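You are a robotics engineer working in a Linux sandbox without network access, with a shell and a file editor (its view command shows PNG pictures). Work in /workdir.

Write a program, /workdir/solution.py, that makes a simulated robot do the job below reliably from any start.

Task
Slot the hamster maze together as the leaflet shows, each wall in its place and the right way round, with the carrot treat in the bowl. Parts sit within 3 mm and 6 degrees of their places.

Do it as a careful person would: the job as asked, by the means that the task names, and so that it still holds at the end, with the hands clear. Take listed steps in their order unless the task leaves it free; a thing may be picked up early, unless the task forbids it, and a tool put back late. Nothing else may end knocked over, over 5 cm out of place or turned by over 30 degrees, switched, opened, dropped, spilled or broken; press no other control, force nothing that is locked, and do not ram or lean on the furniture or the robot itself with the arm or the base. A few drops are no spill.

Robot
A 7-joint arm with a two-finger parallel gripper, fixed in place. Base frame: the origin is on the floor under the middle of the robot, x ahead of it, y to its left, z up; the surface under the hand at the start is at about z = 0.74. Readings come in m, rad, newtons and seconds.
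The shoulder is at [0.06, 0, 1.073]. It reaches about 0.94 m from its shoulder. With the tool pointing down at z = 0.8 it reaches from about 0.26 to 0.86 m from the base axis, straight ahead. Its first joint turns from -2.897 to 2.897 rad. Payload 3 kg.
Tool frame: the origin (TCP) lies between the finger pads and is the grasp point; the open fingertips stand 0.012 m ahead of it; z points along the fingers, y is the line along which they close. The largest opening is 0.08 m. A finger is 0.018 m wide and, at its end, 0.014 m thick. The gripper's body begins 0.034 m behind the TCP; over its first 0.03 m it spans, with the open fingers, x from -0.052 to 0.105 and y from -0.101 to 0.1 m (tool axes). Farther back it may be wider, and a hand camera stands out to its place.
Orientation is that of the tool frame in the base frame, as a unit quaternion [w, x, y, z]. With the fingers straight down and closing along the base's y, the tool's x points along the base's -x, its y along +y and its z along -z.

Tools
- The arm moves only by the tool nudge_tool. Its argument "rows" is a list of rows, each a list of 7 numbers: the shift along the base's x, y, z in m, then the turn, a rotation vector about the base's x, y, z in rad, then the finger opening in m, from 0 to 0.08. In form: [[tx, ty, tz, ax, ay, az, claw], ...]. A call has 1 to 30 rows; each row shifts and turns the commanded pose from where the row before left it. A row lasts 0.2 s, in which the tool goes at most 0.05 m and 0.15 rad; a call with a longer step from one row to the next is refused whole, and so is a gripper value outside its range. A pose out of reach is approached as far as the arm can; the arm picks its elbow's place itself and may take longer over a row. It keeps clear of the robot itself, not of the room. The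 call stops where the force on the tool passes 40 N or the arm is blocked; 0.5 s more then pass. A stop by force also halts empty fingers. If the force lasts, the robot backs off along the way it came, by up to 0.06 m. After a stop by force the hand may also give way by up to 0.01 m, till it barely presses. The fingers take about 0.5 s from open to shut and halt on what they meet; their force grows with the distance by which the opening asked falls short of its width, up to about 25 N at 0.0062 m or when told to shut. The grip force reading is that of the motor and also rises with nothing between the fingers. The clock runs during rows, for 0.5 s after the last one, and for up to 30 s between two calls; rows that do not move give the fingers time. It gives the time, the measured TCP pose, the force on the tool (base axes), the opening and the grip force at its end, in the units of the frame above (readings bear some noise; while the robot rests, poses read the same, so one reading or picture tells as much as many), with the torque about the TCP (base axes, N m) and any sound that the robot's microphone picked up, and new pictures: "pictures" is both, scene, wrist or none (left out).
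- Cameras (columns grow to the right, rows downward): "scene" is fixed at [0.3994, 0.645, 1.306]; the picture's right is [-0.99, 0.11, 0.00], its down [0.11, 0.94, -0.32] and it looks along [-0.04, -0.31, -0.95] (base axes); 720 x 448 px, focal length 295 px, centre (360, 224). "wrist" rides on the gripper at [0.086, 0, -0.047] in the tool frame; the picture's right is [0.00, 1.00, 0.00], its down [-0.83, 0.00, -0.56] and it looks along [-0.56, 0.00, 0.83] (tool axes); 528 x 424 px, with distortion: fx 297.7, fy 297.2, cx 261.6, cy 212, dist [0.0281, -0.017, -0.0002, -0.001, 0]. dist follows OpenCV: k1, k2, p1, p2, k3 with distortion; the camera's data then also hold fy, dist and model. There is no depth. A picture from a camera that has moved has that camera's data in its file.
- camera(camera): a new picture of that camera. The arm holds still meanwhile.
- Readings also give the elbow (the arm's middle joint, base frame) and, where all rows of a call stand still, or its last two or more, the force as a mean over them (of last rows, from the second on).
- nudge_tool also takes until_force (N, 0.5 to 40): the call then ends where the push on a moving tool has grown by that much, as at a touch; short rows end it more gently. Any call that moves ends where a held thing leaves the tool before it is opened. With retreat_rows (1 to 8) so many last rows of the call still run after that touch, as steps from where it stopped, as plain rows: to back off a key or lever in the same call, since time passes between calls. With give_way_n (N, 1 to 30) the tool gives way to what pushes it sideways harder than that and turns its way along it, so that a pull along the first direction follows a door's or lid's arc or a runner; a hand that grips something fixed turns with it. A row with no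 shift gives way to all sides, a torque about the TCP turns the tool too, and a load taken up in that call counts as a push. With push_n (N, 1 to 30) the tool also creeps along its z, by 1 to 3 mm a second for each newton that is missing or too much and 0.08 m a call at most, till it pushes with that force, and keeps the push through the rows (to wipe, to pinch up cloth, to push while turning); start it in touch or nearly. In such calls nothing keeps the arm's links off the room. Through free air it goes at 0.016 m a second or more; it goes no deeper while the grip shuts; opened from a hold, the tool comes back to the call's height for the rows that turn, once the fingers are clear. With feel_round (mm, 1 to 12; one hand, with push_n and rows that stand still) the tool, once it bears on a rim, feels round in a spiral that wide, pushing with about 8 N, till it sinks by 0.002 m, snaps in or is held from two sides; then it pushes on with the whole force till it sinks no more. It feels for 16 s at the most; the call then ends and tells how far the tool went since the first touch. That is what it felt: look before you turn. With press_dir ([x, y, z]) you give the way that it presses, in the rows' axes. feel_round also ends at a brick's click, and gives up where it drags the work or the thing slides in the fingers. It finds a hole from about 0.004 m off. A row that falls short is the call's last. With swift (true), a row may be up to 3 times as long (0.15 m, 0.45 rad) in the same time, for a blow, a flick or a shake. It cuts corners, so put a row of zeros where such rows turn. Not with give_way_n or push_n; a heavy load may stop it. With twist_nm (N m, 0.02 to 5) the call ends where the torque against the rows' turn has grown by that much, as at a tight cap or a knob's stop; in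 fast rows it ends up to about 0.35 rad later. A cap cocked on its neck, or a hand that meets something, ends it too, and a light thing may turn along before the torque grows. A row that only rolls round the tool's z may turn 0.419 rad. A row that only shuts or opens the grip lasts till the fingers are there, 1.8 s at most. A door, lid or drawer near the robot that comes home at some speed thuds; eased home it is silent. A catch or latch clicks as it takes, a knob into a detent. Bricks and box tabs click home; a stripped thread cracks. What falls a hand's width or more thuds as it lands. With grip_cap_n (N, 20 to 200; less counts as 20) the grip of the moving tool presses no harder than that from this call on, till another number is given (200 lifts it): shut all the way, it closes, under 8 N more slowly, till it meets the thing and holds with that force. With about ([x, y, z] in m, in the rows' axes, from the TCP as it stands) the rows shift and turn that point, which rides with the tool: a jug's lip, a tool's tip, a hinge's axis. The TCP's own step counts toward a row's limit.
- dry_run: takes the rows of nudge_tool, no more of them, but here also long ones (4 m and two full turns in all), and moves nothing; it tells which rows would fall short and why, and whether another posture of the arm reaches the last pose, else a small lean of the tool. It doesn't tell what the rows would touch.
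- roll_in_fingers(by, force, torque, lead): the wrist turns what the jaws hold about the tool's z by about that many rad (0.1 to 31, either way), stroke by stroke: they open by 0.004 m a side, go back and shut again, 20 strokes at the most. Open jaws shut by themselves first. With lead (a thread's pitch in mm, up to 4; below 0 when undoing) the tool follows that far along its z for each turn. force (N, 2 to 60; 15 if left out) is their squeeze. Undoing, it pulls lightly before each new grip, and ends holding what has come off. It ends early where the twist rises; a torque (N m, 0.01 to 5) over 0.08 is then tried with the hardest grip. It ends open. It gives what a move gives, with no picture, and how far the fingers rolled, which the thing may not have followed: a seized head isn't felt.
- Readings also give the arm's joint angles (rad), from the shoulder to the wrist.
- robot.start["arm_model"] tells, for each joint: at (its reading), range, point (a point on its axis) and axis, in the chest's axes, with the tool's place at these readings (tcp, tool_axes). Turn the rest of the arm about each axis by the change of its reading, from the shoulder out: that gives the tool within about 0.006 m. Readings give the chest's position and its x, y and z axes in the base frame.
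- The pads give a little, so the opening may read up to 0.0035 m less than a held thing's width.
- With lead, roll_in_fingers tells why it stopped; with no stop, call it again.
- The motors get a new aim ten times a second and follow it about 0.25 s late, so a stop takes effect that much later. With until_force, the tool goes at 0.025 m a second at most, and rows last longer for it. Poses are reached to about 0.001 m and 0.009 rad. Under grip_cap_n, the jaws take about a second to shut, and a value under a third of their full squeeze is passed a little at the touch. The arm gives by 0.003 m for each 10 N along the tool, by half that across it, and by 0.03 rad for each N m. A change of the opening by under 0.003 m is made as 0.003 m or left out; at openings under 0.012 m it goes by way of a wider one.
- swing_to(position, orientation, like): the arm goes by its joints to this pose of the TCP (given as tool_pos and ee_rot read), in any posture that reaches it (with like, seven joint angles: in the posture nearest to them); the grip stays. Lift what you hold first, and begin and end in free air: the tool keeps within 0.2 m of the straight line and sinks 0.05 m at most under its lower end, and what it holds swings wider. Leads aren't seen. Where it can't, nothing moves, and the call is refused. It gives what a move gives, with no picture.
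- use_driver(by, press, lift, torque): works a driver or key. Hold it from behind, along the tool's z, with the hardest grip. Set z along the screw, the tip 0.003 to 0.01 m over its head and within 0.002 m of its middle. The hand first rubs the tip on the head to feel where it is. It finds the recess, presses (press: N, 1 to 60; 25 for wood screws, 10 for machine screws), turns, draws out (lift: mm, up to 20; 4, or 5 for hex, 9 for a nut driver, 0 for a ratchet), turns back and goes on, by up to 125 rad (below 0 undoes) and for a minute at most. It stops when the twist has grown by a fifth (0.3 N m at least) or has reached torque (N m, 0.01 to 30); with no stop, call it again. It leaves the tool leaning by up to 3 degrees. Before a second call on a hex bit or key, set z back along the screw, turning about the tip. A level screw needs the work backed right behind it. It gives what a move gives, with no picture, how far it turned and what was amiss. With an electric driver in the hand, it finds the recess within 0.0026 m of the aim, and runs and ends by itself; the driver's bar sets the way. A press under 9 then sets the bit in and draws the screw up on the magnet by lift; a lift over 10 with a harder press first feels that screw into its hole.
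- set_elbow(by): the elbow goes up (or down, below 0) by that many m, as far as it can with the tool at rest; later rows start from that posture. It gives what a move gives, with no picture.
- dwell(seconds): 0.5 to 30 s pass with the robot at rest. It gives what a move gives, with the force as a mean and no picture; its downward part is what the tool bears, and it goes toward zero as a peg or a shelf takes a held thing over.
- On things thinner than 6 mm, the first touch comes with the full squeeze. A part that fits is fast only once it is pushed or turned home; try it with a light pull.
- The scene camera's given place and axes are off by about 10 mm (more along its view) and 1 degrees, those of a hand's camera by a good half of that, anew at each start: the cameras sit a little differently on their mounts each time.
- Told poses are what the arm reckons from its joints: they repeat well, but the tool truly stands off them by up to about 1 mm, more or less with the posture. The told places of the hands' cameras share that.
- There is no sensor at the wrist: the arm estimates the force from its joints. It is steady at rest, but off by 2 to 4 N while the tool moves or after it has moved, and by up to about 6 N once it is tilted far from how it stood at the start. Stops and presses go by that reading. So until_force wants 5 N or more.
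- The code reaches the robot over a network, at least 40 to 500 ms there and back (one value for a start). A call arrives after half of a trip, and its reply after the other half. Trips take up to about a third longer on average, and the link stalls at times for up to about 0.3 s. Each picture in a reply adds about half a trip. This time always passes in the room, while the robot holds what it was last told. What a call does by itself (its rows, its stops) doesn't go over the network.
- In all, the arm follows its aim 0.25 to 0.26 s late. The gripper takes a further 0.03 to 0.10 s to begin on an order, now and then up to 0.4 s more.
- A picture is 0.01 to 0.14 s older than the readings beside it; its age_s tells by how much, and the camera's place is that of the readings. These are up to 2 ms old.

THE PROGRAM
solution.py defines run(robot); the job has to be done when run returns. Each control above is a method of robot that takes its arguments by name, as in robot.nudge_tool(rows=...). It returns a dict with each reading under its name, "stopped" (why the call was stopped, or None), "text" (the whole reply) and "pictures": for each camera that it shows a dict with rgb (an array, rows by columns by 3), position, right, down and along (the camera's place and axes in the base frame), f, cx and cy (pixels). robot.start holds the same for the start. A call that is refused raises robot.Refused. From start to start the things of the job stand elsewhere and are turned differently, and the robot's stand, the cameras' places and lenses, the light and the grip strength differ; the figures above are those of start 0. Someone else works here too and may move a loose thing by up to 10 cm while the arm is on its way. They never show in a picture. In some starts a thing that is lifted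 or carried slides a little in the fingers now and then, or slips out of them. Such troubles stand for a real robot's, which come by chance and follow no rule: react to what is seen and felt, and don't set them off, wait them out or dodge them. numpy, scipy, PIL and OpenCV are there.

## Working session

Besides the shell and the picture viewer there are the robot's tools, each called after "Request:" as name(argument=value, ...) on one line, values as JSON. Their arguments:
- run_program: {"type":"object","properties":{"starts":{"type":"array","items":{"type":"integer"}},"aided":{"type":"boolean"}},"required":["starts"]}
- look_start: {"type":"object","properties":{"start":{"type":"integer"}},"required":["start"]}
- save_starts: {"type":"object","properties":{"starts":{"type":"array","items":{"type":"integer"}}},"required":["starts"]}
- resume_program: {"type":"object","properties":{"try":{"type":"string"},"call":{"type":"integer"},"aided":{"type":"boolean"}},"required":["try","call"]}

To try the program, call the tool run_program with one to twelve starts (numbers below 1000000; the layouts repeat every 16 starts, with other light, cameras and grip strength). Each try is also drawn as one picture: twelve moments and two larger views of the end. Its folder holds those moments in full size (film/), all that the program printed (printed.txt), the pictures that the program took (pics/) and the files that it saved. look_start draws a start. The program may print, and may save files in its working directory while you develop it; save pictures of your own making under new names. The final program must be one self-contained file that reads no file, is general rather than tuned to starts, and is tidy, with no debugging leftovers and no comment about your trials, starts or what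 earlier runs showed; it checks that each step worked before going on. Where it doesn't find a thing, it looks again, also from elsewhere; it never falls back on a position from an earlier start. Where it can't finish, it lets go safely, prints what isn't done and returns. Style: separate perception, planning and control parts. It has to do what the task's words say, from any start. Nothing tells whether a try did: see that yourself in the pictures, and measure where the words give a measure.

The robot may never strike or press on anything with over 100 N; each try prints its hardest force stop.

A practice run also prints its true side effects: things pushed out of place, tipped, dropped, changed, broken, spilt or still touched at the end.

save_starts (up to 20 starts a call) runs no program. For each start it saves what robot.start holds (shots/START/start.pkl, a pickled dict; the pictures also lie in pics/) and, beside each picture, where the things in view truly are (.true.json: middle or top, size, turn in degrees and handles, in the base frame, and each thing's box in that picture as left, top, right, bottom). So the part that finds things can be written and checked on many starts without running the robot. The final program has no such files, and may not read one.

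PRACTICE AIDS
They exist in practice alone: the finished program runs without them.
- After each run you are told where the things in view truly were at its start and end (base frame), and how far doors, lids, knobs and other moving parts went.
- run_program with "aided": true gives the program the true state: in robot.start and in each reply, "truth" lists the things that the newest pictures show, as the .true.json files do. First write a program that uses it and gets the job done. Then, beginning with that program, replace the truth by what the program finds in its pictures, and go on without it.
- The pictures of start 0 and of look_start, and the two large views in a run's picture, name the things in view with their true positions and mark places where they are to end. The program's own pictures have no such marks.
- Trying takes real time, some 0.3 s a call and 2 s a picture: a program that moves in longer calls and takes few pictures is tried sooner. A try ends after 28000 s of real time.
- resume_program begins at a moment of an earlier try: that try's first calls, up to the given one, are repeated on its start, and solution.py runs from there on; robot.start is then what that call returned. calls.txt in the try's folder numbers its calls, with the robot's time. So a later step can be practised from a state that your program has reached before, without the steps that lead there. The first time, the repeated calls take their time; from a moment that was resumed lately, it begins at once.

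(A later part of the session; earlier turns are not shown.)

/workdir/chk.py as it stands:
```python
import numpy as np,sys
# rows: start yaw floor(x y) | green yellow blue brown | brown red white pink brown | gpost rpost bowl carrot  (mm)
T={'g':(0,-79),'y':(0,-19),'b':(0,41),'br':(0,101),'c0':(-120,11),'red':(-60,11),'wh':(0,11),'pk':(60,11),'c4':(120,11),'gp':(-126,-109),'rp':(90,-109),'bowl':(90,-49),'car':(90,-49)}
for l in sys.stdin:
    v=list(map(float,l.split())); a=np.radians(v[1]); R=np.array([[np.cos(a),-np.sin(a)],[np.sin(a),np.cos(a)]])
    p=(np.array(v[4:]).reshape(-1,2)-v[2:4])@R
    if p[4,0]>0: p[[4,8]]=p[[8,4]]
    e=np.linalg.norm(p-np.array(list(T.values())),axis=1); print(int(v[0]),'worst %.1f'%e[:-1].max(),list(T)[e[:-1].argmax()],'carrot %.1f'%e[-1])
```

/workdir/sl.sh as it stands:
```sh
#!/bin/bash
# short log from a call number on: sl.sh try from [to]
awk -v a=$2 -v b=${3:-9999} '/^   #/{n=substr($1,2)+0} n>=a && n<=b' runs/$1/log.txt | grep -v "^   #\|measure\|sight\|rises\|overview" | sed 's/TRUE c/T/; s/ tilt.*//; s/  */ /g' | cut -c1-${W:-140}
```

Request:
run_program(starts=[262,263,264,265,266,267,268,269,270,271,272,273])

```text
start 262: the program ran to its end; ended at 641 s after 367 calls; force stops 0; side effects: none; picture: runs/078_start262/film.png
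truly, at the start (base frame, m): green long wall middle [0.424, 0.531, 0.79], turned -45.0 degrees; yellow long wall middle [0.494, 0.602, 0.79], turned -45.0 degrees; blue long wall middle [0.388, 0.496, 0.79], turned -45.0 degrees; brown long wall middle [0.459, 0.566, 0.79], turned -45.0 degrees; brown cross wall middle [0.804, 0.158, 0.784], turned -45.0 degrees; red cross wall middle [0.868, 0.094, 0.784], turned -45.0 degrees; white cross wall middle [0.772, 0.189, 0.784], turned -45.0 degrees; pink cross wall middle [0.836, 0.126, 0.784], turned -45.0 degrees; brown cross wall middle [0.899, 0.062, 0.784], turned -45.0 degrees; green marker post middle [0.298, 0.486, 0.809], turned -45.0 degrees; red marker post middle [0.341, 0.444, 0.809], turned -45.0 degrees; treat bowl middle [0.317, 0.345, 0.757], turned 131.0 degrees; carrot treat middle [0.622, 0.081, 0.756], turned 142.0 degrees; hamster maze work board middle [0.606, 0.313, 0.752], turned -45.0 degrees; maze floor middle [0.63, 0.309, 0.757], turned -45.0 degrees
truly, at the end (base frame, m): green long wall middle [0.574, 0.254, 0.794], turned -45.0 degrees; yellow long wall middle [0.617, 0.296, 0.794], turned -45.0 degrees; blue long wall middle [0.659, 0.338, 0.794], turned -45.0 degrees; brown long wall middle [0.702, 0.381, 0.794], turned -45.0 degrees; brown cross wall middle [0.553, 0.402, 0.8], turned -45.0 degrees; red cross wall middle [0.596, 0.36, 0.8], turned -45.0 degrees; white cross wall middle [0.638, 0.317, 0.8], turned -45.0 degrees; pink cross wall middle [0.68, 0.275, 0.8], turned -45.0 degrees; brown cross wall middle [0.723, 0.233, 0.8], turned -45.0 degrees; green marker post middle [0.464, 0.321, 0.813], turned -103.0 degrees; red marker post middle [0.617, 0.169, 0.813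], turned -90.0 degrees; treat bowl middle [0.66, 0.211, 0.766], turned 168.0 degrees; carrot treat middle [0.659, 0.211, 0.765], turned 135.0 degrees; maze floor middle [0.63, 0.309, 0.757], turned -45.0 degrees; hamster maze work board middle [0.606, 0.313, 0.752], turned -45.0 degrees; leaflet middle [0.834, 0.507, 0.873], turned -49.0 degrees
#234 brown cross wall: it slid in the fingers
#367 The maze is complete.
calls [28, 26, 26, 23, 22, 27, 27, 23, 53, 20, 23, 18, 26] pics 132 real 840

start 263: the program ran to its end; ended at 666 s after 348 calls; force stops 0; side effects: none; picture: runs/078_start263/film.png
truly, at the start (base frame, m): green long wall middle [0.388, 0.566, 0.79], turned -45.0 degrees; yellow long wall middle [0.459, 0.637, 0.79], turned -45.0 degrees; blue long wall middle [0.353, 0.531, 0.79], turned -45.0 degrees; brown long wall middle [0.424, 0.602, 0.79], turned -45.0 degrees; brown cross wall middle [0.769, 0.193, 0.784], turned -45.0 degrees; red cross wall middle [0.832, 0.129, 0.784], turned -45.0 degrees; white cross wall middle [0.737, 0.225, 0.784], turned -45.0 degrees; pink cross wall middle [0.8, 0.161, 0.784], turned -45.0 degrees; brown cross wall middle [0.864, 0.098, 0.784], turned -45.0 degrees; green marker post middle [0.263, 0.522, 0.809], turned -45.0 degrees; red marker post middle [0.305, 0.479, 0.809], turned -45.0 degrees; treat bowl middle [0.35, 0.445, 0.762], turned 90.0 degrees; carrot treat middle [0.618, 0.075, 0.756], turned -4.0 degrees; maze floor middle [0.595, 0.344, 0.757], turned -45.0 degrees; hamster maze work board middle [0.571, 0.349, 0.752], turned -45.0 degrees
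truly, at the end (base frame, m): green long wall middle [0.539, 0.289, 0.794], turned -45.0 degrees; yellow long wall middle [0.582, 0.331, 0.794], turned -45.0 degrees; blue long wall middle [0.624, 0.373, 0.794], turned -45.0 degrees; brown long wall middle [0.667, 0.416, 0.794], turned -45.0 degrees; brown cross wall middle [0.518, 0.437, 0.8], turned -45.0 degrees; red cross wall middle [0.56, 0.394, 0.8], turned -45.0 degrees; white cross wall middle [0.603, 0.352, 0.8], turned -45.0 degrees; pink cross wall middle [0.646, 0.31, 0.8], turned -45.0 degrees; brown cross wall middle [0.688, 0.267, 0.8], turned -45.0 degrees; green marker post middle [0.428, 0.357, 0.813], turned -121.0 degrees; red marker post middle [0.581, 0.204, 0.813], turned -104.0 degrees; treat bowl middle [0.624, 0.246, 0.766], turned -16.0 degrees; carrot treat middle [0.626, 0.245, 0.765], turned 45.0 degrees; maze floor middle [0.595, 0.345, 0.757], turned -45.0 degrees; hamster maze work board middle [0.571, 0.349, 0.752], turned -45.0 degrees; leaflet middle [0.807, 0.573, 0.873], turned -41.0 degrees
#348 The maze is complete.
calls [29, 25, 30, 24, 25, 23, 27, 23, 23, 23, 23, 22, 26] pics 125 real 834

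start 264: the program ran to its end; ended at 654 s after 381 calls; force stops 0; side effects: none; picture: runs/078_start264/film.png
truly, at the start (base frame, m): green long wall middle [0.424, 0.531, 0.79], turned -45.0 degrees; yellow long wall middle [0.494, 0.602, 0.79], turned -45.0 degrees; blue long wall middle [0.388, 0.496, 0.79], turned -45.0 degrees; brown long wall middle [0.459, 0.566, 0.79], turned -45.0 degrees; brown cross wall middle [0.804, 0.158, 0.784], turned -45.0 degrees; red cross wall middle [0.868, 0.094, 0.784], turned -45.0 degrees; white cross wall middle [0.772, 0.19, 0.784], turned -45.0 degrees; pink cross wall middle [0.836, 0.126, 0.784], turned -45.0 degrees; brown cross wall middle [0.899, 0.062, 0.784], turned -45.0 degrees; green marker post middle [0.298, 0.486, 0.809], turned -45.0 degrees; red marker post middle [0.341, 0.444, 0.809], turned -45.0 degrees; treat bowl middle [0.346, 0.383, 0.762], turned 90.0 degrees; carrot treat middle [0.607, 0.127, 0.756], turned -9.0 degrees; maze floor middle [0.63, 0.309, 0.757], turned -45.0 degrees; hamster maze work board middle [0.606, 0.313, 0.752], turned -45.0 degrees
truly, at the end (base frame, m): green long wall middle [0.575, 0.253, 0.794], turned -45.0 degrees; yellow long wall middle [0.617, 0.295, 0.794], turned -45.0 degrees; blue long wall middle [0.659, 0.338, 0.794], turned -45.0 degrees; brown long wall middle [0.702, 0.38, 0.794], turned -45.0 degrees; brown cross wall middle [0.553, 0.402, 0.8], turned -45.0 degrees; red cross wall middle [0.596, 0.359, 0.8], turned -45.0 degrees; white cross wall middle [0.638, 0.316, 0.8], turned -45.0 degrees; pink cross wall middle [0.681, 0.274, 0.8], turned -45.0 degrees; brown cross wall middle [0.723, 0.232, 0.8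], turned -45.0 degrees; green marker post middle [0.464, 0.321, 0.813], turned -103.0 degrees; red marker post middle [0.617, 0.168, 0.813], turned -90.0 degrees; treat bowl middle [0.66, 0.21, 0.766], turned 135.0 degrees; carrot treat middle [0.658, 0.211, 0.765], turned -64.0 degrees; maze floor middle [0.63, 0.309, 0.757], turned -45.0 degrees; hamster maze work board middle [0.606, 0.313, 0.752], turned -45.0 degrees; leaflet middle [0.852, 0.479, 0.873], turned -49.0 degrees
#215 red cross wall: it slid in the fingers
#381 The maze is complete.
calls [30, 25, 27, 22, 23, 29, 27, 53, 24, 24, 24, 22, 26] pics 135 real 872

start 265: the program ran to its end; ended at 660 s after 339 calls; force stops 0; side effects: none; picture: runs/078_start265/film.png
truly, at the start (base frame, m): green long wall middle [0.317, 0.566, 0.79], turned -45.0 degrees; yellow long wall middle [0.388, 0.637, 0.79], turned -45.0 degrees; blue long wall middle [0.282, 0.531, 0.79], turned -45.0 degrees; brown long wall middle [0.353, 0.602, 0.79], turned -45.0 degrees; brown cross wall middle [0.698, 0.193, 0.784], turned -45.0 degrees; red cross wall middle [0.762, 0.129, 0.784], turned -45.0 degrees; white cross wall middle [0.666, 0.225, 0.784], turned -45.0 degrees; pink cross wall middle [0.73, 0.161, 0.784], turned -45.0 degrees; brown cross wall middle [0.793, 0.098, 0.784], turned -45.0 degrees; green marker post middle [0.192, 0.522, 0.809], turned -45.0 degrees; red marker post middle [0.235, 0.479, 0.809], turned -45.0 degrees; treat bowl middle [0.286, 0.403, 0.762], turned -90.0 degrees; carrot treat middle [0.572, 0.018, 0.747], turned -101.0 degrees
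truly, at the end (base frame, m): green long wall middle [0.468, 0.289, 0.794], turned -45.0 degrees; yellow long wall middle [0.511, 0.331, 0.794], turned -45.0 degrees; blue long wall middle [0.553, 0.373, 0.794], turned -45.0 degrees; brown long wall middle [0.596, 0.416, 0.794], turned -45.0 degrees; brown cross wall middle [0.448, 0.437, 0.8], turned -45.0 degrees; red cross wall middle [0.49, 0.395, 0.8], turned -45.0 degrees; white cross wall middle [0.532, 0.352, 0.8], turned -45.0 degrees; pink cross wall middle [0.575, 0.31, 0.8], turned -45.0 degrees; brown cross wall middle [0.617, 0.267, 0.8], turned -45.0 degrees; green marker post middle [0.358, 0.357, 0.813], turned -123.0 degrees; red marker post middle [0.51, 0.204, 0.813], turned -122.0 degrees; treat bowl middle [0.553, 0.246, 0.766], turned -91.0 degrees; carrot treat middle [0.553, 0.246, 0.765], turned 127.0 degrees; maze floor middle [0.524, 0.344, 0.757], turned -45.0 degrees; hamster maze work board middle [0.5, 0.349, 0.752], turned -45.0 degrees; leaflet middle [0.733, 0.601, 0.873], turned -33.0 degrees
#339 The maze is complete.
calls [31, 28, 23, 23, 22, 20, 27, 24, 23, 24, 20, 22, 27] pics 120 real 814

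start 266: the program ran to its end; ended at 994 s after 440 calls; force stops 0; side effects: none; picture: runs/078_start266/film.png
truly, at the start (base frame, m): green long wall middle [0.353, 0.531, 0.79], turned -45.0 degrees; yellow long wall middle [0.424, 0.602, 0.79], turned -45.0 degrees; blue long wall middle [0.317, 0.496, 0.79], turned -45.0 degrees; brown long wall middle [0.388, 0.566, 0.79], turned -45.0 degrees; brown cross wall middle [0.733, 0.158, 0.784], turned -45.0 degrees; red cross wall middle [0.797, 0.094, 0.784], turned -45.0 degrees; white cross wall middle [0.701, 0.189, 0.784], turned -45.0 degrees; pink cross wall middle [0.765, 0.126, 0.784], turned -45.0 degrees; brown cross wall middle [0.829, 0.062, 0.784], turned -45.0 degrees; green marker post middle [0.228, 0.486, 0.809], turned -45.0 degrees; red marker post middle [0.27, 0.444, 0.809], turned -45.0 degrees; treat bowl middle [0.335, 0.339, 0.762], turned -148.0 degrees; carrot treat middle [0.53, 0.091, 0.756], turned -59.0 degrees; hamster maze work board middle [0.535, 0.313, 0.752], turned -45.0 degrees; maze floor middle [0.559, 0.309, 0.757], turned -45.0 degrees
truly, at the end (base frame, m): green long wall middle [0.503, 0.253, 0.794], turned -45.0 degrees; yellow long wall middle [0.546, 0.296, 0.794], turned -45.0 degrees; blue long wall middle [0.588, 0.338, 0.794], turned -45.0 degrees; brown long wall middle [0.631, 0.38, 0.794], turned -45.0 degrees; brown cross wall middle [0.482, 0.402, 0.8], turned -45.0 degrees; red cross wall middle [0.525, 0.359, 0.8], turned -45.0 degrees; white cross wall middle [0.567, 0.316, 0.8], turned -45.0 degrees; pink cross wall middle [0.609, 0.274, 0.8], turned -45.0 degrees; brown cross wall middle [0.652, 0.233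, 0.8], turned -45.0 degrees; green marker post middle [0.393, 0.321, 0.813], turned -109.0 degrees; red marker post middle [0.546, 0.168, 0.813], turned -101.0 degrees; treat bowl middle [0.588, 0.21, 0.766], turned -164.0 degrees; carrot treat middle [0.589, 0.211, 0.765], turned -45.0 degrees; maze floor middle [0.559, 0.309, 0.757], turned -45.0 degrees; hamster maze work board middle [0.535, 0.313, 0.752], turned -45.0 degrees; leaflet middle [0.793, 0.509, 0.873], turned -35.0 degrees
#155 yellow long wall: it slipped out of the fingers
#174 yellow long wall: it slid in the fingers
#277 brown cross wall: it slid in the fingers
#279 brown cross wall: it slipped out of the fingers
#440 The maze is complete.
calls [27, 25, 26, 22, 23, 69, 28, 24, 76, 23, 21, 22, 28] pics 154 real 1278

start 267: the program ran to its end; ended at 682 s after 345 calls; force stops 0; side effects: none; picture: runs/078_start267/film.png
truly, at the start (base frame, m): green long wall middle [0.317, 0.566, 0.79], turned -45.0 degrees; yellow long wall middle [0.388, 0.637, 0.79], turned -45.0 degrees; blue long wall middle [0.282, 0.531, 0.79], turned -45.0 degrees; brown long wall middle [0.353, 0.602, 0.79], turned -45.0 degrees; brown cross wall middle [0.698, 0.193, 0.784], turned -45.0 degrees; red cross wall middle [0.762, 0.129, 0.784], turned -45.0 degrees; white cross wall middle [0.666, 0.225, 0.784], turned -45.0 degrees; pink cross wall middle [0.73, 0.161, 0.784], turned -45.0 degrees; brown cross wall middle [0.793, 0.098, 0.784], turned -45.0 degrees; green marker post middle [0.192, 0.522, 0.809], turned -45.0 degrees; red marker post middle [0.235, 0.479, 0.809], turned -45.0 degrees; treat bowl middle [0.256, 0.433, 0.762], turned -34.0 degrees; carrot treat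 middle [0.477, 0.153, 0.756], turned -30.0 degrees; maze floor middle [0.524, 0.344, 0.757], turned -45.0 degrees; hamster maze work board middle [0.5, 0.349, 0.752], turned -45.0 degrees; leaflet middle [0.767, 0.503, 0.873], turned -40.0 degrees
truly, at the end (base frame, m): green long wall middle [0.468, 0.289, 0.794], turned -45.0 degrees; yellow long wall middle [0.511, 0.331, 0.794], turned -45.0 degrees; blue long wall middle [0.553, 0.373, 0.794], turned -45.0 degrees; brown long wall middle [0.596, 0.416, 0.794], turned -45.0 degrees; brown cross wall middle [0.447, 0.437, 0.8], turned -45.0 degrees; red cross wall middle [0.489, 0.394, 0.8], turned -45.0 degrees; white cross wall middle [0.532, 0.352, 0.8], turned -45.0 degrees; pink cross wall middle [0.574, 0.31, 0.8], turned -45.0 degrees; brown cross wall middle [0.617, 0.267, 0.8], turned -45.0 degrees; green marker post middle [0.358, 0.356, 0.813], turned -123.0 degrees; red marker post middle [0.511, 0.204, 0.813], turned -122.0 degrees; treat bowl middle [0.553, 0.246, 0.766], turned -139.0 degrees; carrot treat middle [0.552, 0.247, 0.765], turned -43.0 degrees; maze floor middle [0.524, 0.344, 0.757], turned -45.0 degrees; hamster maze work board middle [0.5, 0.349, 0.752], turned -45.0 degrees; leaflet middle [0.767, 0.503, 0.873], turned -40.0 degrees
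#345 The maze is complete.
calls [33, 25, 28, 22, 20, 23, 28, 23, 23, 23, 23, 22, 28] pics 122 real 815

start 268: the program ran to its end; ended at 636 s after 344 calls; force stops 0; side effects: none; picture: runs/078_start268/film.png
truly, at the start (base frame, m): green long wall middle [0.353, 0.602, 0.79], turned -45.0 degrees; yellow long wall middle [0.424, 0.672, 0.79], turned -45.0 degrees; blue long wall middle [0.317, 0.566, 0.79], turned -45.0 degrees; brown long wall middle [0.388, 0.637, 0.79], turned -45.0 degrees; brown cross wall middle [0.733, 0.228, 0.784], turned -45.0 degrees; red cross wall middle [0.797, 0.165, 0.784], turned -45.0 degrees; white cross wall middle [0.701, 0.26, 0.784], turned -45.0 degrees; pink cross wall middle [0.765, 0.197, 0.784], turned -45.0 degrees; brown cross wall middle [0.829, 0.133, 0.784], turned -45.0 degrees; green marker post middle [0.228, 0.557, 0.809], turned -45.0 degrees; red marker post middle [0.27, 0.515, 0.809], turned -45.0 degrees; treat bowl middle [0.329, 0.421, 0.762], turned -72.0 degrees; carrot treat middle [0.537, 0.176, 0.756], turned 49.0 degrees; hamster maze work board middle [0.535, 0.384, 0.752], turned -45.0 degrees; maze floor middle [0.559, 0.38, 0.757], turned -45.0 degrees
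truly, at the end (base frame, m): green long wall middle [0.504, 0.324, 0.794], turned -45.0 degrees; yellow long wall middle [0.546, 0.367, 0.794], turned -45.0 degrees; blue long wall middle [0.588, 0.409, 0.794], turned -45.0 degrees; brown long wall middle [0.631, 0.452, 0.794], turned -45.0 degrees; brown cross wall middle [0.482, 0.473, 0.8], turned -45.0 degrees; red cross wall middle [0.525, 0.43, 0.8], turned -45.0 degrees; white cross wall middle [0.567, 0.388, 0.8], turned -45.0 degrees; pink cross wall middle [0.61, 0.345, 0.8], turned -45.0 degrees; brown cross wall middle [0.652, 0.303, 0.8], turned -45.0 degrees; green marker post middle [0.394, 0.391, 0.814], turned -123.0 degrees; red marker post middle [0.546, 0.239, 0.813], turned -123.0 degrees; treat bowl middle [0.588, 0.281, 0.766], turned -73.0 degrees; carrot treat middle [0.589, 0.282, 0.765], turned 45.0 degrees; maze floor middle [0.559, 0.38, 0.757], turned -45.0 degrees; hamster maze work board middle [0.535, 0.384, 0.752], turned -45.0 degrees; leaflet middle [0.772, 0.631, 0.873], turned -48.0 degrees
#344 The maze is complete.
calls [28, 25, 26, 22, 23, 22, 28, 22, 21, 20, 23, 22, 37] pics 123 real 760

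start 269: the program ran to its end; ended at 548 s after 340 calls; force stops 0; side effects: none; picture: runs/078_start269/film.png
truly, at the start (base frame, m): green long wall middle [0.625, 0.226, 0.79], turned -90.0 degrees; yellow long wall middle [0.725, 0.226, 0.79], turned -90.0 degrees; blue long wall middle [0.575, 0.226, 0.79], turned -90.0 degrees; brown long wall middle [0.675, 0.226, 0.79], turned -90.0 degrees; brown cross wall middle [0.63, -0.307, 0.784], turned -90.0 degrees; red cross wall middle [0.63, -0.397, 0.784], turned -90.0 degrees; white cross wall middle [0.63, -0.262, 0.784], turned -90.0 degrees; pink cross wall middle [0.63, -0.352, 0.784], turned -90.0 degrees; brown cross wall middle [0.63, -0.442, 0.784], turned -90.0 degrees; green marker post middle [0.505, 0.283, 0.809], turned -90.0 degrees; red marker post middle [0.505, 0.223, 0.809], turned -90.0 degrees; treat bowl middle [0.482, 0.169, 0.762], turned -143.0 degrees; hamster maze work board middle [0.6, -0.057, 0.752], turned -90.0 degrees; maze floor middle [0.614, -0.077, 0.757], turned -90.0 degrees
truly, at the end (base frame, m): green long wall middle [0.535, -0.077, 0.794], turned -90.0 degrees; yellow long wall middle [0.595, -0.077, 0.794], turned -90.0 degrees; blue long wall middle [0.655, -0.076, 0.794], turned -90.0 degrees; brown long wall middle [0.715, -0.076, 0.794], turned -90.0 degrees; brown cross wall middle [0.625, 0.043, 0.8], turned -90.0 degrees; red cross wall middle [0.625, -0.017, 0.8], turned -90.0 degrees; white cross wall middle [0.625, -0.077, 0.8], turned -90.0 degrees; pink cross wall middle [0.625, -0.137, 0.8], turned -90.0 degrees; brown cross wall middle [0.626, -0.197, 0.8], turned -90.0 degrees; green marker post middle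 [0.505, 0.049, 0.813], turned -167.0 degrees; red marker post middle [0.505, -0.167, 0.813], turned -167.0 degrees; treat bowl middle [0.565, -0.168, 0.766], turned -114.0 degrees; carrot treat middle [0.564, -0.17, 0.765], turned 163.0 degrees; maze floor middle [0.614, -0.077, 0.757], turned -90.0 degrees; hamster maze work board middle [0.6, -0.057, 0.752], turned -90.0 degrees; leaflet middle [0.923, -0.163, 0.873], turned -95.0 degrees
#340 The maze is complete.
calls [29, 25, 28, 23, 22, 23, 28, 20, 24, 23, 23, 22, 26] pics 122 real 699

start 270: the program ran to its end; ended at 711 s after 375 calls; force stops 0; side effects: none; picture: runs/078_start270/film.png
truly, at the start (base frame, m): green long wall middle [0.388, 0.496, 0.79], turned -45.0 degrees; yellow long wall middle [0.459, 0.566, 0.79], turned -45.0 degrees; blue long wall middle [0.353, 0.46, 0.79], turned -45.0 degrees; brown long wall middle [0.424, 0.531, 0.79], turned -45.0 degrees; brown cross wall middle [0.769, 0.122, 0.784], turned -45.0 degrees; red cross wall middle [0.832, 0.059, 0.784], turned -45.0 degrees; white cross wall middle [0.737, 0.154, 0.784], turned -45.0 degrees; pink cross wall middle [0.8, 0.091, 0.784], turned -45.0 degrees; brown cross wall middle [0.864, 0.027, 0.784], turned -45.0 degrees; green marker post middle [0.263, 0.451, 0.809], turned -45.0 degrees; red marker post middle [0.305, 0.409, 0.809], turned -45.0 degrees; treat bowl middle [0.321, 0.338, 0.762], turned -21.0 degrees; carrot treat middle [0.518, 0.069, 0.747], turned 143.0 degrees; maze floor middle [0.595, 0.274, 0.757], turned -45.0 degrees; hamster maze work board middle [0.571, 0.278, 0.752], turned -45.0 degrees
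truly, at the end (base frame, m): green long wall middle [0.54, 0.219, 0.794], turned -45.0 degrees; yellow long wall middle [0.582, 0.261, 0.794], turned -45.0 degrees; blue long wall middle [0.625, 0.303, 0.794], turned -45.0 degrees; brown long wall middle [0.668, 0.346, 0.794], turned -45.0 degrees; brown cross wall middle [0.519, 0.367, 0.8], turned -45.0 degrees; red cross wall middle [0.562, 0.324, 0.8], turned -45.0 degrees; white cross wall middle [0.604, 0.282, 0.8], turned -45.0 degrees; pink cross wall middle [0.646, 0.239, 0.8], turned -45.0 degrees; brown cross wall middle [0.688, 0.197, 0.8], turned -45.0 degrees; green marker post middle [0.429, 0.286, 0.814], turned -86.0 degrees; red marker post middle [0.581, 0.133, 0.813], turned -90.0 degrees; treat bowl middle [0.624, 0.175, 0.766], turned 10.0 degrees; carrot treat middle [0.623, 0.174, 0.765], turned 134.0 degrees; maze floor middle [0.595, 0.274, 0.757], turned -45.0 degrees; hamster maze work board middle [0.571, 0.278, 0.752], turned -45.0 degrees; leaflet middle [0.837, 0.446, 0.873], turned -46.0 degrees
#375 The maze is complete.
calls [29, 25, 31, 28, 29, 27, 24, 23, 23, 24, 23, 29, 35] pics 134 real 922

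start 271: the program ran to its end; ended at 686 s after 380 calls; force stops 0; side effects: none; picture: runs/078_start271/film.png
truly, at the start (base frame, m): green long wall middle [0.317, 0.566, 0.79], turned -45.0 degrees; yellow long wall middle [0.388, 0.637, 0.79], turned -45.0 degrees; blue long wall middle [0.282, 0.531, 0.79], turned -45.0 degrees; brown long wall middle [0.353, 0.602, 0.79], turned -45.0 degrees; brown cross wall middle [0.698, 0.193, 0.784], turned -45.0 degrees; red cross wall middle [0.762, 0.129, 0.784], turned -45.0 degrees; white cross wall middle [0.666, 0.225, 0.784], turned -45.0 degrees; pink cross wall middle [0.73, 0.161, 0.784], turned -45.0 degrees; brown cross wall middle [0.793, 0.098, 0.784], turned -45.0 degrees; green marker post middle [0.192, 0.522, 0.809], turned -45.0 degrees; red marker post middle [0.235, 0.479, 0.809], turned -45.0 degrees; treat bowl middle [0.214, 0.422, 0.762], turned -106.0 degrees; carrot treat middle [0.504, 0.159, 0.756], turned -145.0 degrees; maze floor middle [0.524, 0.344, 0.757], turned -45.0 degrees; hamster maze work board middle [0.5, 0.349, 0.752], turned -45.0 degrees
truly, at the end (base frame, m): green long wall middle [0.468, 0.289, 0.794], turned -45.0 degrees; yellow long wall middle [0.51, 0.331, 0.794], turned -45.0 degrees; blue long wall middle [0.553, 0.374, 0.794], turned -45.0 degrees; brown long wall middle [0.595, 0.416, 0.794], turned -45.0 degrees; brown cross wall middle [0.447, 0.438, 0.8], turned -45.0 degrees; red cross wall middle [0.489, 0.395, 0.8], turned -45.0 degrees; white cross wall middle [0.532, 0.353, 0.8], turned -45.0 degrees; pink cross wall middle [0.574, 0.31, 0.8], turned -45.0 degrees; brown cross wall middle [0.617, 0.268,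 0.8], turned -45.0 degrees; green marker post middle [0.358, 0.357, 0.813], turned -124.0 degrees; red marker post middle [0.51, 0.204, 0.814], turned -124.0 degrees; treat bowl middle [0.553, 0.246, 0.766], turned -136.0 degrees; carrot treat middle [0.551, 0.244, 0.765], turned -138.0 degrees; maze floor middle [0.524, 0.344, 0.757], turned -45.0 degrees; hamster maze work board middle [0.5, 0.349, 0.752], turned -45.0 degrees; leaflet middle [0.77, 0.561, 0.873], turned -62.0 degrees
#154 yellow long wall: it slipped out of the fingers
#380 The maze is complete.
calls [29, 25, 27, 22, 20, 42, 28, 24, 24, 24, 24, 30, 36] pics 134 real 824

start 272: the program ran to its end; ended at 814 s after 519 calls; force stops 0; side effects: none; picture: runs/078_start272/film.png
truly, at the start (base frame, m): green long wall middle [0.317, 0.566, 0.79], turned -45.0 degrees; yellow long wall middle [0.388, 0.637, 0.79], turned -45.0 degrees; blue long wall middle [0.282, 0.531, 0.79], turned -45.0 degrees; brown long wall middle [0.353, 0.602, 0.79], turned -45.0 degrees; brown cross wall middle [0.698, 0.193, 0.784], turned -45.0 degrees; red cross wall middle [0.762, 0.129, 0.784], turned -45.0 degrees; white cross wall middle [0.666, 0.225, 0.784], turned -45.0 degrees; pink cross wall middle [0.73, 0.161, 0.784], turned -45.0 degrees; brown cross wall middle [0.793, 0.098, 0.784], turned -45.0 degrees; green marker post middle [0.192, 0.522, 0.809], turned -45.0 degrees; red marker post middle [0.235, 0.479, 0.809], turned -45.0 degrees; treat bowl middle [0.281, 0.344, 0.762], turned 171.0 degrees; carrot treat middle [0.507, 0.158, 0.756], turned -131.0 degrees; hamster maze work board middle [0.5, 0.349, 0.752], turned -45.0 degrees; maze floor middle [0.524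, 0.344, 0.757], turned -45.0 degrees
truly, at the end (base frame, m): green long wall middle [0.469, 0.289, 0.794], turned -45.0 degrees; yellow long wall middle [0.511, 0.331, 0.794], turned -45.0 degrees; blue long wall middle [0.553, 0.374, 0.794], turned -45.0 degrees; brown long wall middle [0.596, 0.416, 0.794], turned -45.0 degrees; brown cross wall middle [0.447, 0.437, 0.8], turned -45.0 degrees; red cross wall middle [0.49, 0.395, 0.8], turned -45.0 degrees; white cross wall middle [0.532, 0.352, 0.8], turned -45.0 degrees; pink cross wall middle [0.574, 0.309, 0.8], turned -45.0 degrees; brown cross wall middle [0.617, 0.268, 0.8], turned -45.0 degrees; green marker post middle [0.358, 0.357, 0.813], turned -123.0 degrees; red marker post middle [0.511, 0.205, 0.814], turned -124.0 degrees; treat bowl middle [0.553, 0.246, 0.766], turned 156.0 degrees; carrot treat middle [0.553, 0.246, 0.765], turned -135.0 degrees; maze floor middle [0.525, 0.345, 0.757], turned -45.0 degrees; hamster maze work board middle [0.5, 0.349, 0.752], turned -45.0 degrees; leaflet middle [0.764, 0.547, 0.873], turned -47.0 degrees
#86 blue long wall: it slid in the fingers
#298 white cross wall: it slid in the fingers
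#323 white cross wall: it slid in the fingers
#519 The maze is complete.
calls [27, 22, 140, 23, 22, 27, 81, 24, 23, 23, 24, 29, 28] pics 188 real 1169

start 273: the program ran to its end; ended at 567 s after 352 calls; force stops 0; side effects: none; picture: runs/078_start273/film.png
truly, at the start (base frame, m): green long wall middle [0.388, 0.637, 0.79], turned -45.0 degrees; yellow long wall middle [0.459, 0.708, 0.79], turned -45.0 degrees; blue long wall middle [0.353, 0.602, 0.79], turned -45.0 degrees; brown long wall middle [0.424, 0.672, 0.79], turned -45.0 degrees; brown cross wall middle [0.769, 0.264, 0.784], turned -45.0 degrees; red cross wall middle [0.832, 0.2, 0.784], turned -45.0 degrees; white cross wall middle [0.737, 0.296, 0.784], turned -45.0 degrees; pink cross wall middle [0.8, 0.232, 0.784], turned -45.0 degrees; brown cross wall middle [0.864, 0.168, 0.784], turned -45.0 degrees; green marker post middle [0.263, 0.593, 0.809], turned -45.0 degrees; red marker post middle [0.305, 0.55, 0.809], turned -45.0 degrees; treat bowl middle [0.296, 0.435, 0.753], turned 35.0 degrees; carrot treat middle [0.61, 0.161, 0.756], turned 6.0 degrees; maze floor middle [0.595, 0.415, 0.757], turned -45.0 degrees; hamster maze work board middle [0.571, 0.419, 0.752], turned -45.0 degrees
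truly, at the end (base frame, m): green long wall middle [0.539, 0.359, 0.794], turned -45.0 degrees; yellow long wall middle [0.581, 0.402, 0.794], turned -45.0 degrees; blue long wall middle [0.624, 0.444, 0.794], turned -45.0 degrees; brown long wall middle [0.666, 0.486, 0.794], turned -45.0 degrees; brown cross wall middle [0.517, 0.507, 0.8], turned -45.0 degrees; red cross wall middle [0.56, 0.465, 0.8], turned -45.0 degrees; white cross wall middle [0.602, 0.423, 0.8], turned -45.0 degrees; pink cross wall middle [0.645, 0.38, 0.8], turned -45.0 degrees; brown cross wall middle [0.688, 0.338, 0.8], turned -45.0 degrees; green marker post middle [0.429, 0.426, 0.814], turned -122.0 degrees; red marker post middle [0.581, 0.274, 0.813], turned -103.0 degrees; treat bowl middle [0.624, 0.317, 0.766], turned 17.0 degrees; carrot treat middle [0.623, 0.318, 0.765], turned 43.0 degrees; maze floor middle [0.595, 0.415, 0.757], turned -45.0 degrees; hamster maze work board middle [0.571, 0.419, 0.752], turned -45.0 degrees; leaflet middle [0.793, 0.677, 0.873], turned -38.0 degrees
#352 The maze is complete.
calls [28, 26, 27, 20, 22, 22, 24, 23, 23, 24, 20, 21, 48] pics 126 real 730
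```

```bash
cd /workdir; python chk.py <<'E'
262 -45 630 309 574 254 617 296 659 338 702 381 553 402 596 360 638 317 680 275 723 233 464 321 617 169 660 211 659 211
263 -45 595 345 539 289 582 331 624 373 667 416 518 437 560 394 603 352 646 310 688 267 428 357 581 204 624 246 626 245
264 -45 630 309 575 253 617 295 659 338 702 380 553 402 596 359 638 316 681 274 723 232 464 321 617 168 660 210 658 211
265 -45 524 344 468 289 511 331 553 373 596 416 448 437 490 395 532 352 575 310 617 267 358 357 510 204 553 246 553 246
266 -45 559 309 503 253 546 296 588 338 631 380 482 402 525 359 567 316 609 274 652 233 393 321 546 168 588 210 589 211
267 -45 524 344 468 289 511 331 553 373 596 416 447 437 489 394 532 352 574 310 617 267 358 356 511 204 553 246 552 247
268 -45 559 380 504 324 546 367 588 409 631 452 482 473 525 430 567 388 610 345 652 303 394 391 546 239 588 281 589 282
269 -90 614 -77 535 -77 595 -77 655 -76 715 -76 625 43 625 -17 625 -77 625 -137 626 -197 505 49 505 -167 565 -168 564 -170
270 -45 595 274 540 219 582 261 625 303 668 346 519 367 562 324 604 282 646 239 688 197 429 286 581 133 624 175 623 174
271 -45 524 344 468 289 510 331 553 374 595 416 447 438 489 395 532 353 574 310 617 268 358 357 510 204 553 246 551 244
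272 -45 525 345 469 289 511 331 553 374 596 416 447 437 490 395 532 352 574 309 617 268 358 357 511 205 553 246 553 246
273 -45 595 415 539 359 581 402 624 444 666 486 517 507 560 465 602 423 645 380 688 338 429 426 581 274 624 317 623 318
E
W=150 ./sl.sh 078_start272 80 216; awk '/^   #/{n=substr($1,2)+0} n>=80 && n<=216' runs/078_start272/log.txt | grep "rises\|TOUCH" | cut -c1-130 | head -70
```

```text
262 worst 1.1 c4 carrot 0.3
263 worst 1.3 red carrot 2.6
264 worst 1.2 bowl carrot 1.0
265 worst 1.1 c0 carrot 0.3
266 worst 1.1 c4 carrot 1.0
267 worst 0.9 g carrot 1.6
268 worst 1.6 gp carrot 1.0
269 worst 1.0 bowl carrot 3.2
270 worst 1.7 br carrot 2.0
271 worst 1.4 c0 carrot 2.6
272 worst 1.8 pk carrot 1.2
273 worst 1.1 c0 carrot 1.6
>> blue long wall: it slid in the fingers
 rack
 in slot pic41 [-304.4 -39. -16. ] 0.41
 take c[-304.4 -39. 25. ] yaw 0.0 roll 0.0 pitch -0.0 hold [40. 0. 62.] lean -0 
 confirm pic82 blue long wall 0.65 c[ 0.8 41. 29. ] yaw -0.0 roll 0.2 pitch 0.0 
== brown long wall (call 215)
 take c[-302.9 61. 25. ] yaw 0.0 roll 0.0 pitch -0.0 hold [ 0. 0. 62.] lean -0 
   #90 nudge t160 at[-263.1  -33.7   71.6] off[-0.9  0.1 23.9] [-0.1  0.3 -0. ] F[-0.1 -1.3  3.8] gap 4.1 q3 0.37 w-0.3,0.6 TOUCH
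   #100 nudge t173 at[-262.6  -39.1   57.1] off[ 0.8 -0.7  5.1] [ 0.2 -0.1 -0. ] F[-1.4 -0.8  3.7] gap 4.1 q3 0.36 w-0.3,0.5 TOUCH
  rises [ 0.3 -0.2]
   #124 nudge t211 at[38.9 41.  62.9] off[-1.   0.1 16.9] [-0.2 -0.1  0.1] F[-2.  -1.4  3.1] gap 4.1 q3 0.48 w-0.5,0.7 TOUCH
  rises [11.7 11.6]
   #127 nudge t215 at[38.7 41.2 61.7] off[ 0.1 -0.1 15.7] [-0.   0.1 -0. ] F[-0.7 -2.8  2.9] gap 4.1 q3 0.47 w-0.5,0.7 TOUCH
  rises [ 8.3 11.6]
   #130 nudge t219 at[38.7 41.5 61.5] off[-0.1  0.1 15.5] [-0.   0.1 -0. ] F[-0.1 -0.6  3.4] gap 4.1 q3 0.47 w-0.5,0.7 TOUCH
  rises [ 7.7 11.6]
   #139 nudge t228 at[38.4 41.2 60.2] off[-0.5 -0.3 14.2] [0.3 0.1 0.2] F[-1.8 -1.4  1.5] gap 4.1 q3 0.48 w-0.5,0.7 TOUCH
  rises [ 4.2 11.7]
   #142 nudge t232 at[37.3 41.5 58.5] off[ 0.1  0.3 12.5] [-0.3 -0.1 -0.1] F[-0.6 -2.5  2.7] gap 4.1 q3 0.47 w-0.5,0.7 TOUCH
  rises [-0.3 11.6]
   #145 nudge t236 at[37.1 41.4 58.3] off[ 1.  -0.1 12.3] [ 0.1 -0.1  0. ] F[-1.1 -1.3  3.5] gap 4.1 q3 0.47 w-0.5,0.7 TOUCH
  rises [-0.5 11.6]
   #148 nudge t239 at[35.6 41.5 58. ] off[-0.2  0.1 12.1] [0.1 0.1 0. ] F[-1.8 -0.8  2.9] gap 4.1 q3 0.47 w-0.5,0.7 TOUCH
  rises [-0.6 11.3]
   #157 nudge t248 at[39.  42.4 62.6] off[-0.2  0.2 16.7] [-0.3  0.1 -0.2] F[-0.3 -3.   2.2] gap 4.1 q3 0.50 w-0.4,0.7 TOUCH
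  rises [11.4 11.6]
   #160 nudge t252 at[39.2 42.5 62.6] off[-0.1 -0.2 16.7] [0. 0. 0.] F[-1.5 -2.3  2.9] gap 4.1 q3 0.50 w-0.4,0.7 TOUCH
  rises [11.4 11.7]
   #169 nudge t261 at[39.2 41.2 62.4] off[-0.   0.4 16.5] [-0.1  0.  -0.2] F[-2.1 -3.1  2.1] gap 4.1 q3 0.50 w-0.4,0.7 TOUCH
  rises [10.4 11.6]
   #172 nudge t265 at[38.3 41.  58.4] off[-0.5  0.1 12.6] [ 0.2 -0.2  0. ] F[-1.5 -1.6  4.1] gap 4.1 q3 0.49 w-0.4,0.7 TOUCH
  rises [-0.1 11.8]
   #175 nudge t269 at[37.6 41.3 58.2] off[ 0.5  0.3 12.5] [-0.3  0.1  0. ] F[-0.9 -2.6  2.5] gap 4.1 q3 0.50 w-0.4,0.7 TOUCH
  rises [-0.3 11.6]
   #178 nudge t272 at[36.9 41.1 58.1] off[ 0.6 -0.2 12.5] [-0.   0.1 -0. ] F[-0.7 -0.1  1.8] gap 4.1 q3 0.50 w-0.4,0.7 TOUCH
  rises [-0.4 11.7]
   #187 nudge t282 at[39.5 41.7 61.2] off[-0.6  0.2 15.5] [-0.   0.3  0.3] F[ 1.1 -1.5 -0.2] gap 4.1 q3 0.53 w-0.4,0.7 TOUCH
  rises [ 7.3 11.8]
   #190 nudge t285 at[38.9 41.4 59.7] off[ 0.6 -0.4 14. ] [ 0.2 -0.4 -0.2] F[ 0.6 -0.2  3. ] gap 4.1 q3 0.52 w-0.4,0.7 TOUCH
  rises [ 3.5 11.9]
   #193 nudge t289 at[38.  41.5 59.1] off[ 0.3  0.1 13.5] [-0.   0.1  0. ] F[ 0.1 -1.1  1.3] gap 4.1 q3 0.52 w-0.4,0.7 TOUCH
  rises [ 1.9 11.8]
   #196 nudge t293 at[36.6 41.5 58.4] off[-0.1  0.1 12.8] [ 0.2 -0.2 -0.1] F[-1.3 -4.   3.8] gap 4.1 q3 0.52 w-0.4,0.7 TOUCH
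  rises [ 0.9 11.6]
   #205 nudge t302 at[36.9 41.8 61.2] off[-0.5 -0.1 15.6] [-0.2  0.4  0.3] F[-1.3 -2.3  2.1] gap 4.1 q3 0.55 w-0.3,0.7 TOUCH
  rises [11.1 10.2]
   #208 nudge t307 at[36.9 41.1 50.9] off[ 0.3 -0.3  5.4] [ 0.2  0.1 -0. ] F[-0.7 -1.7  3.5] gap 4.1 q3 0.54 w-0.4,0.7 TOUCH
  rises [ 0.3 -0.3]
```

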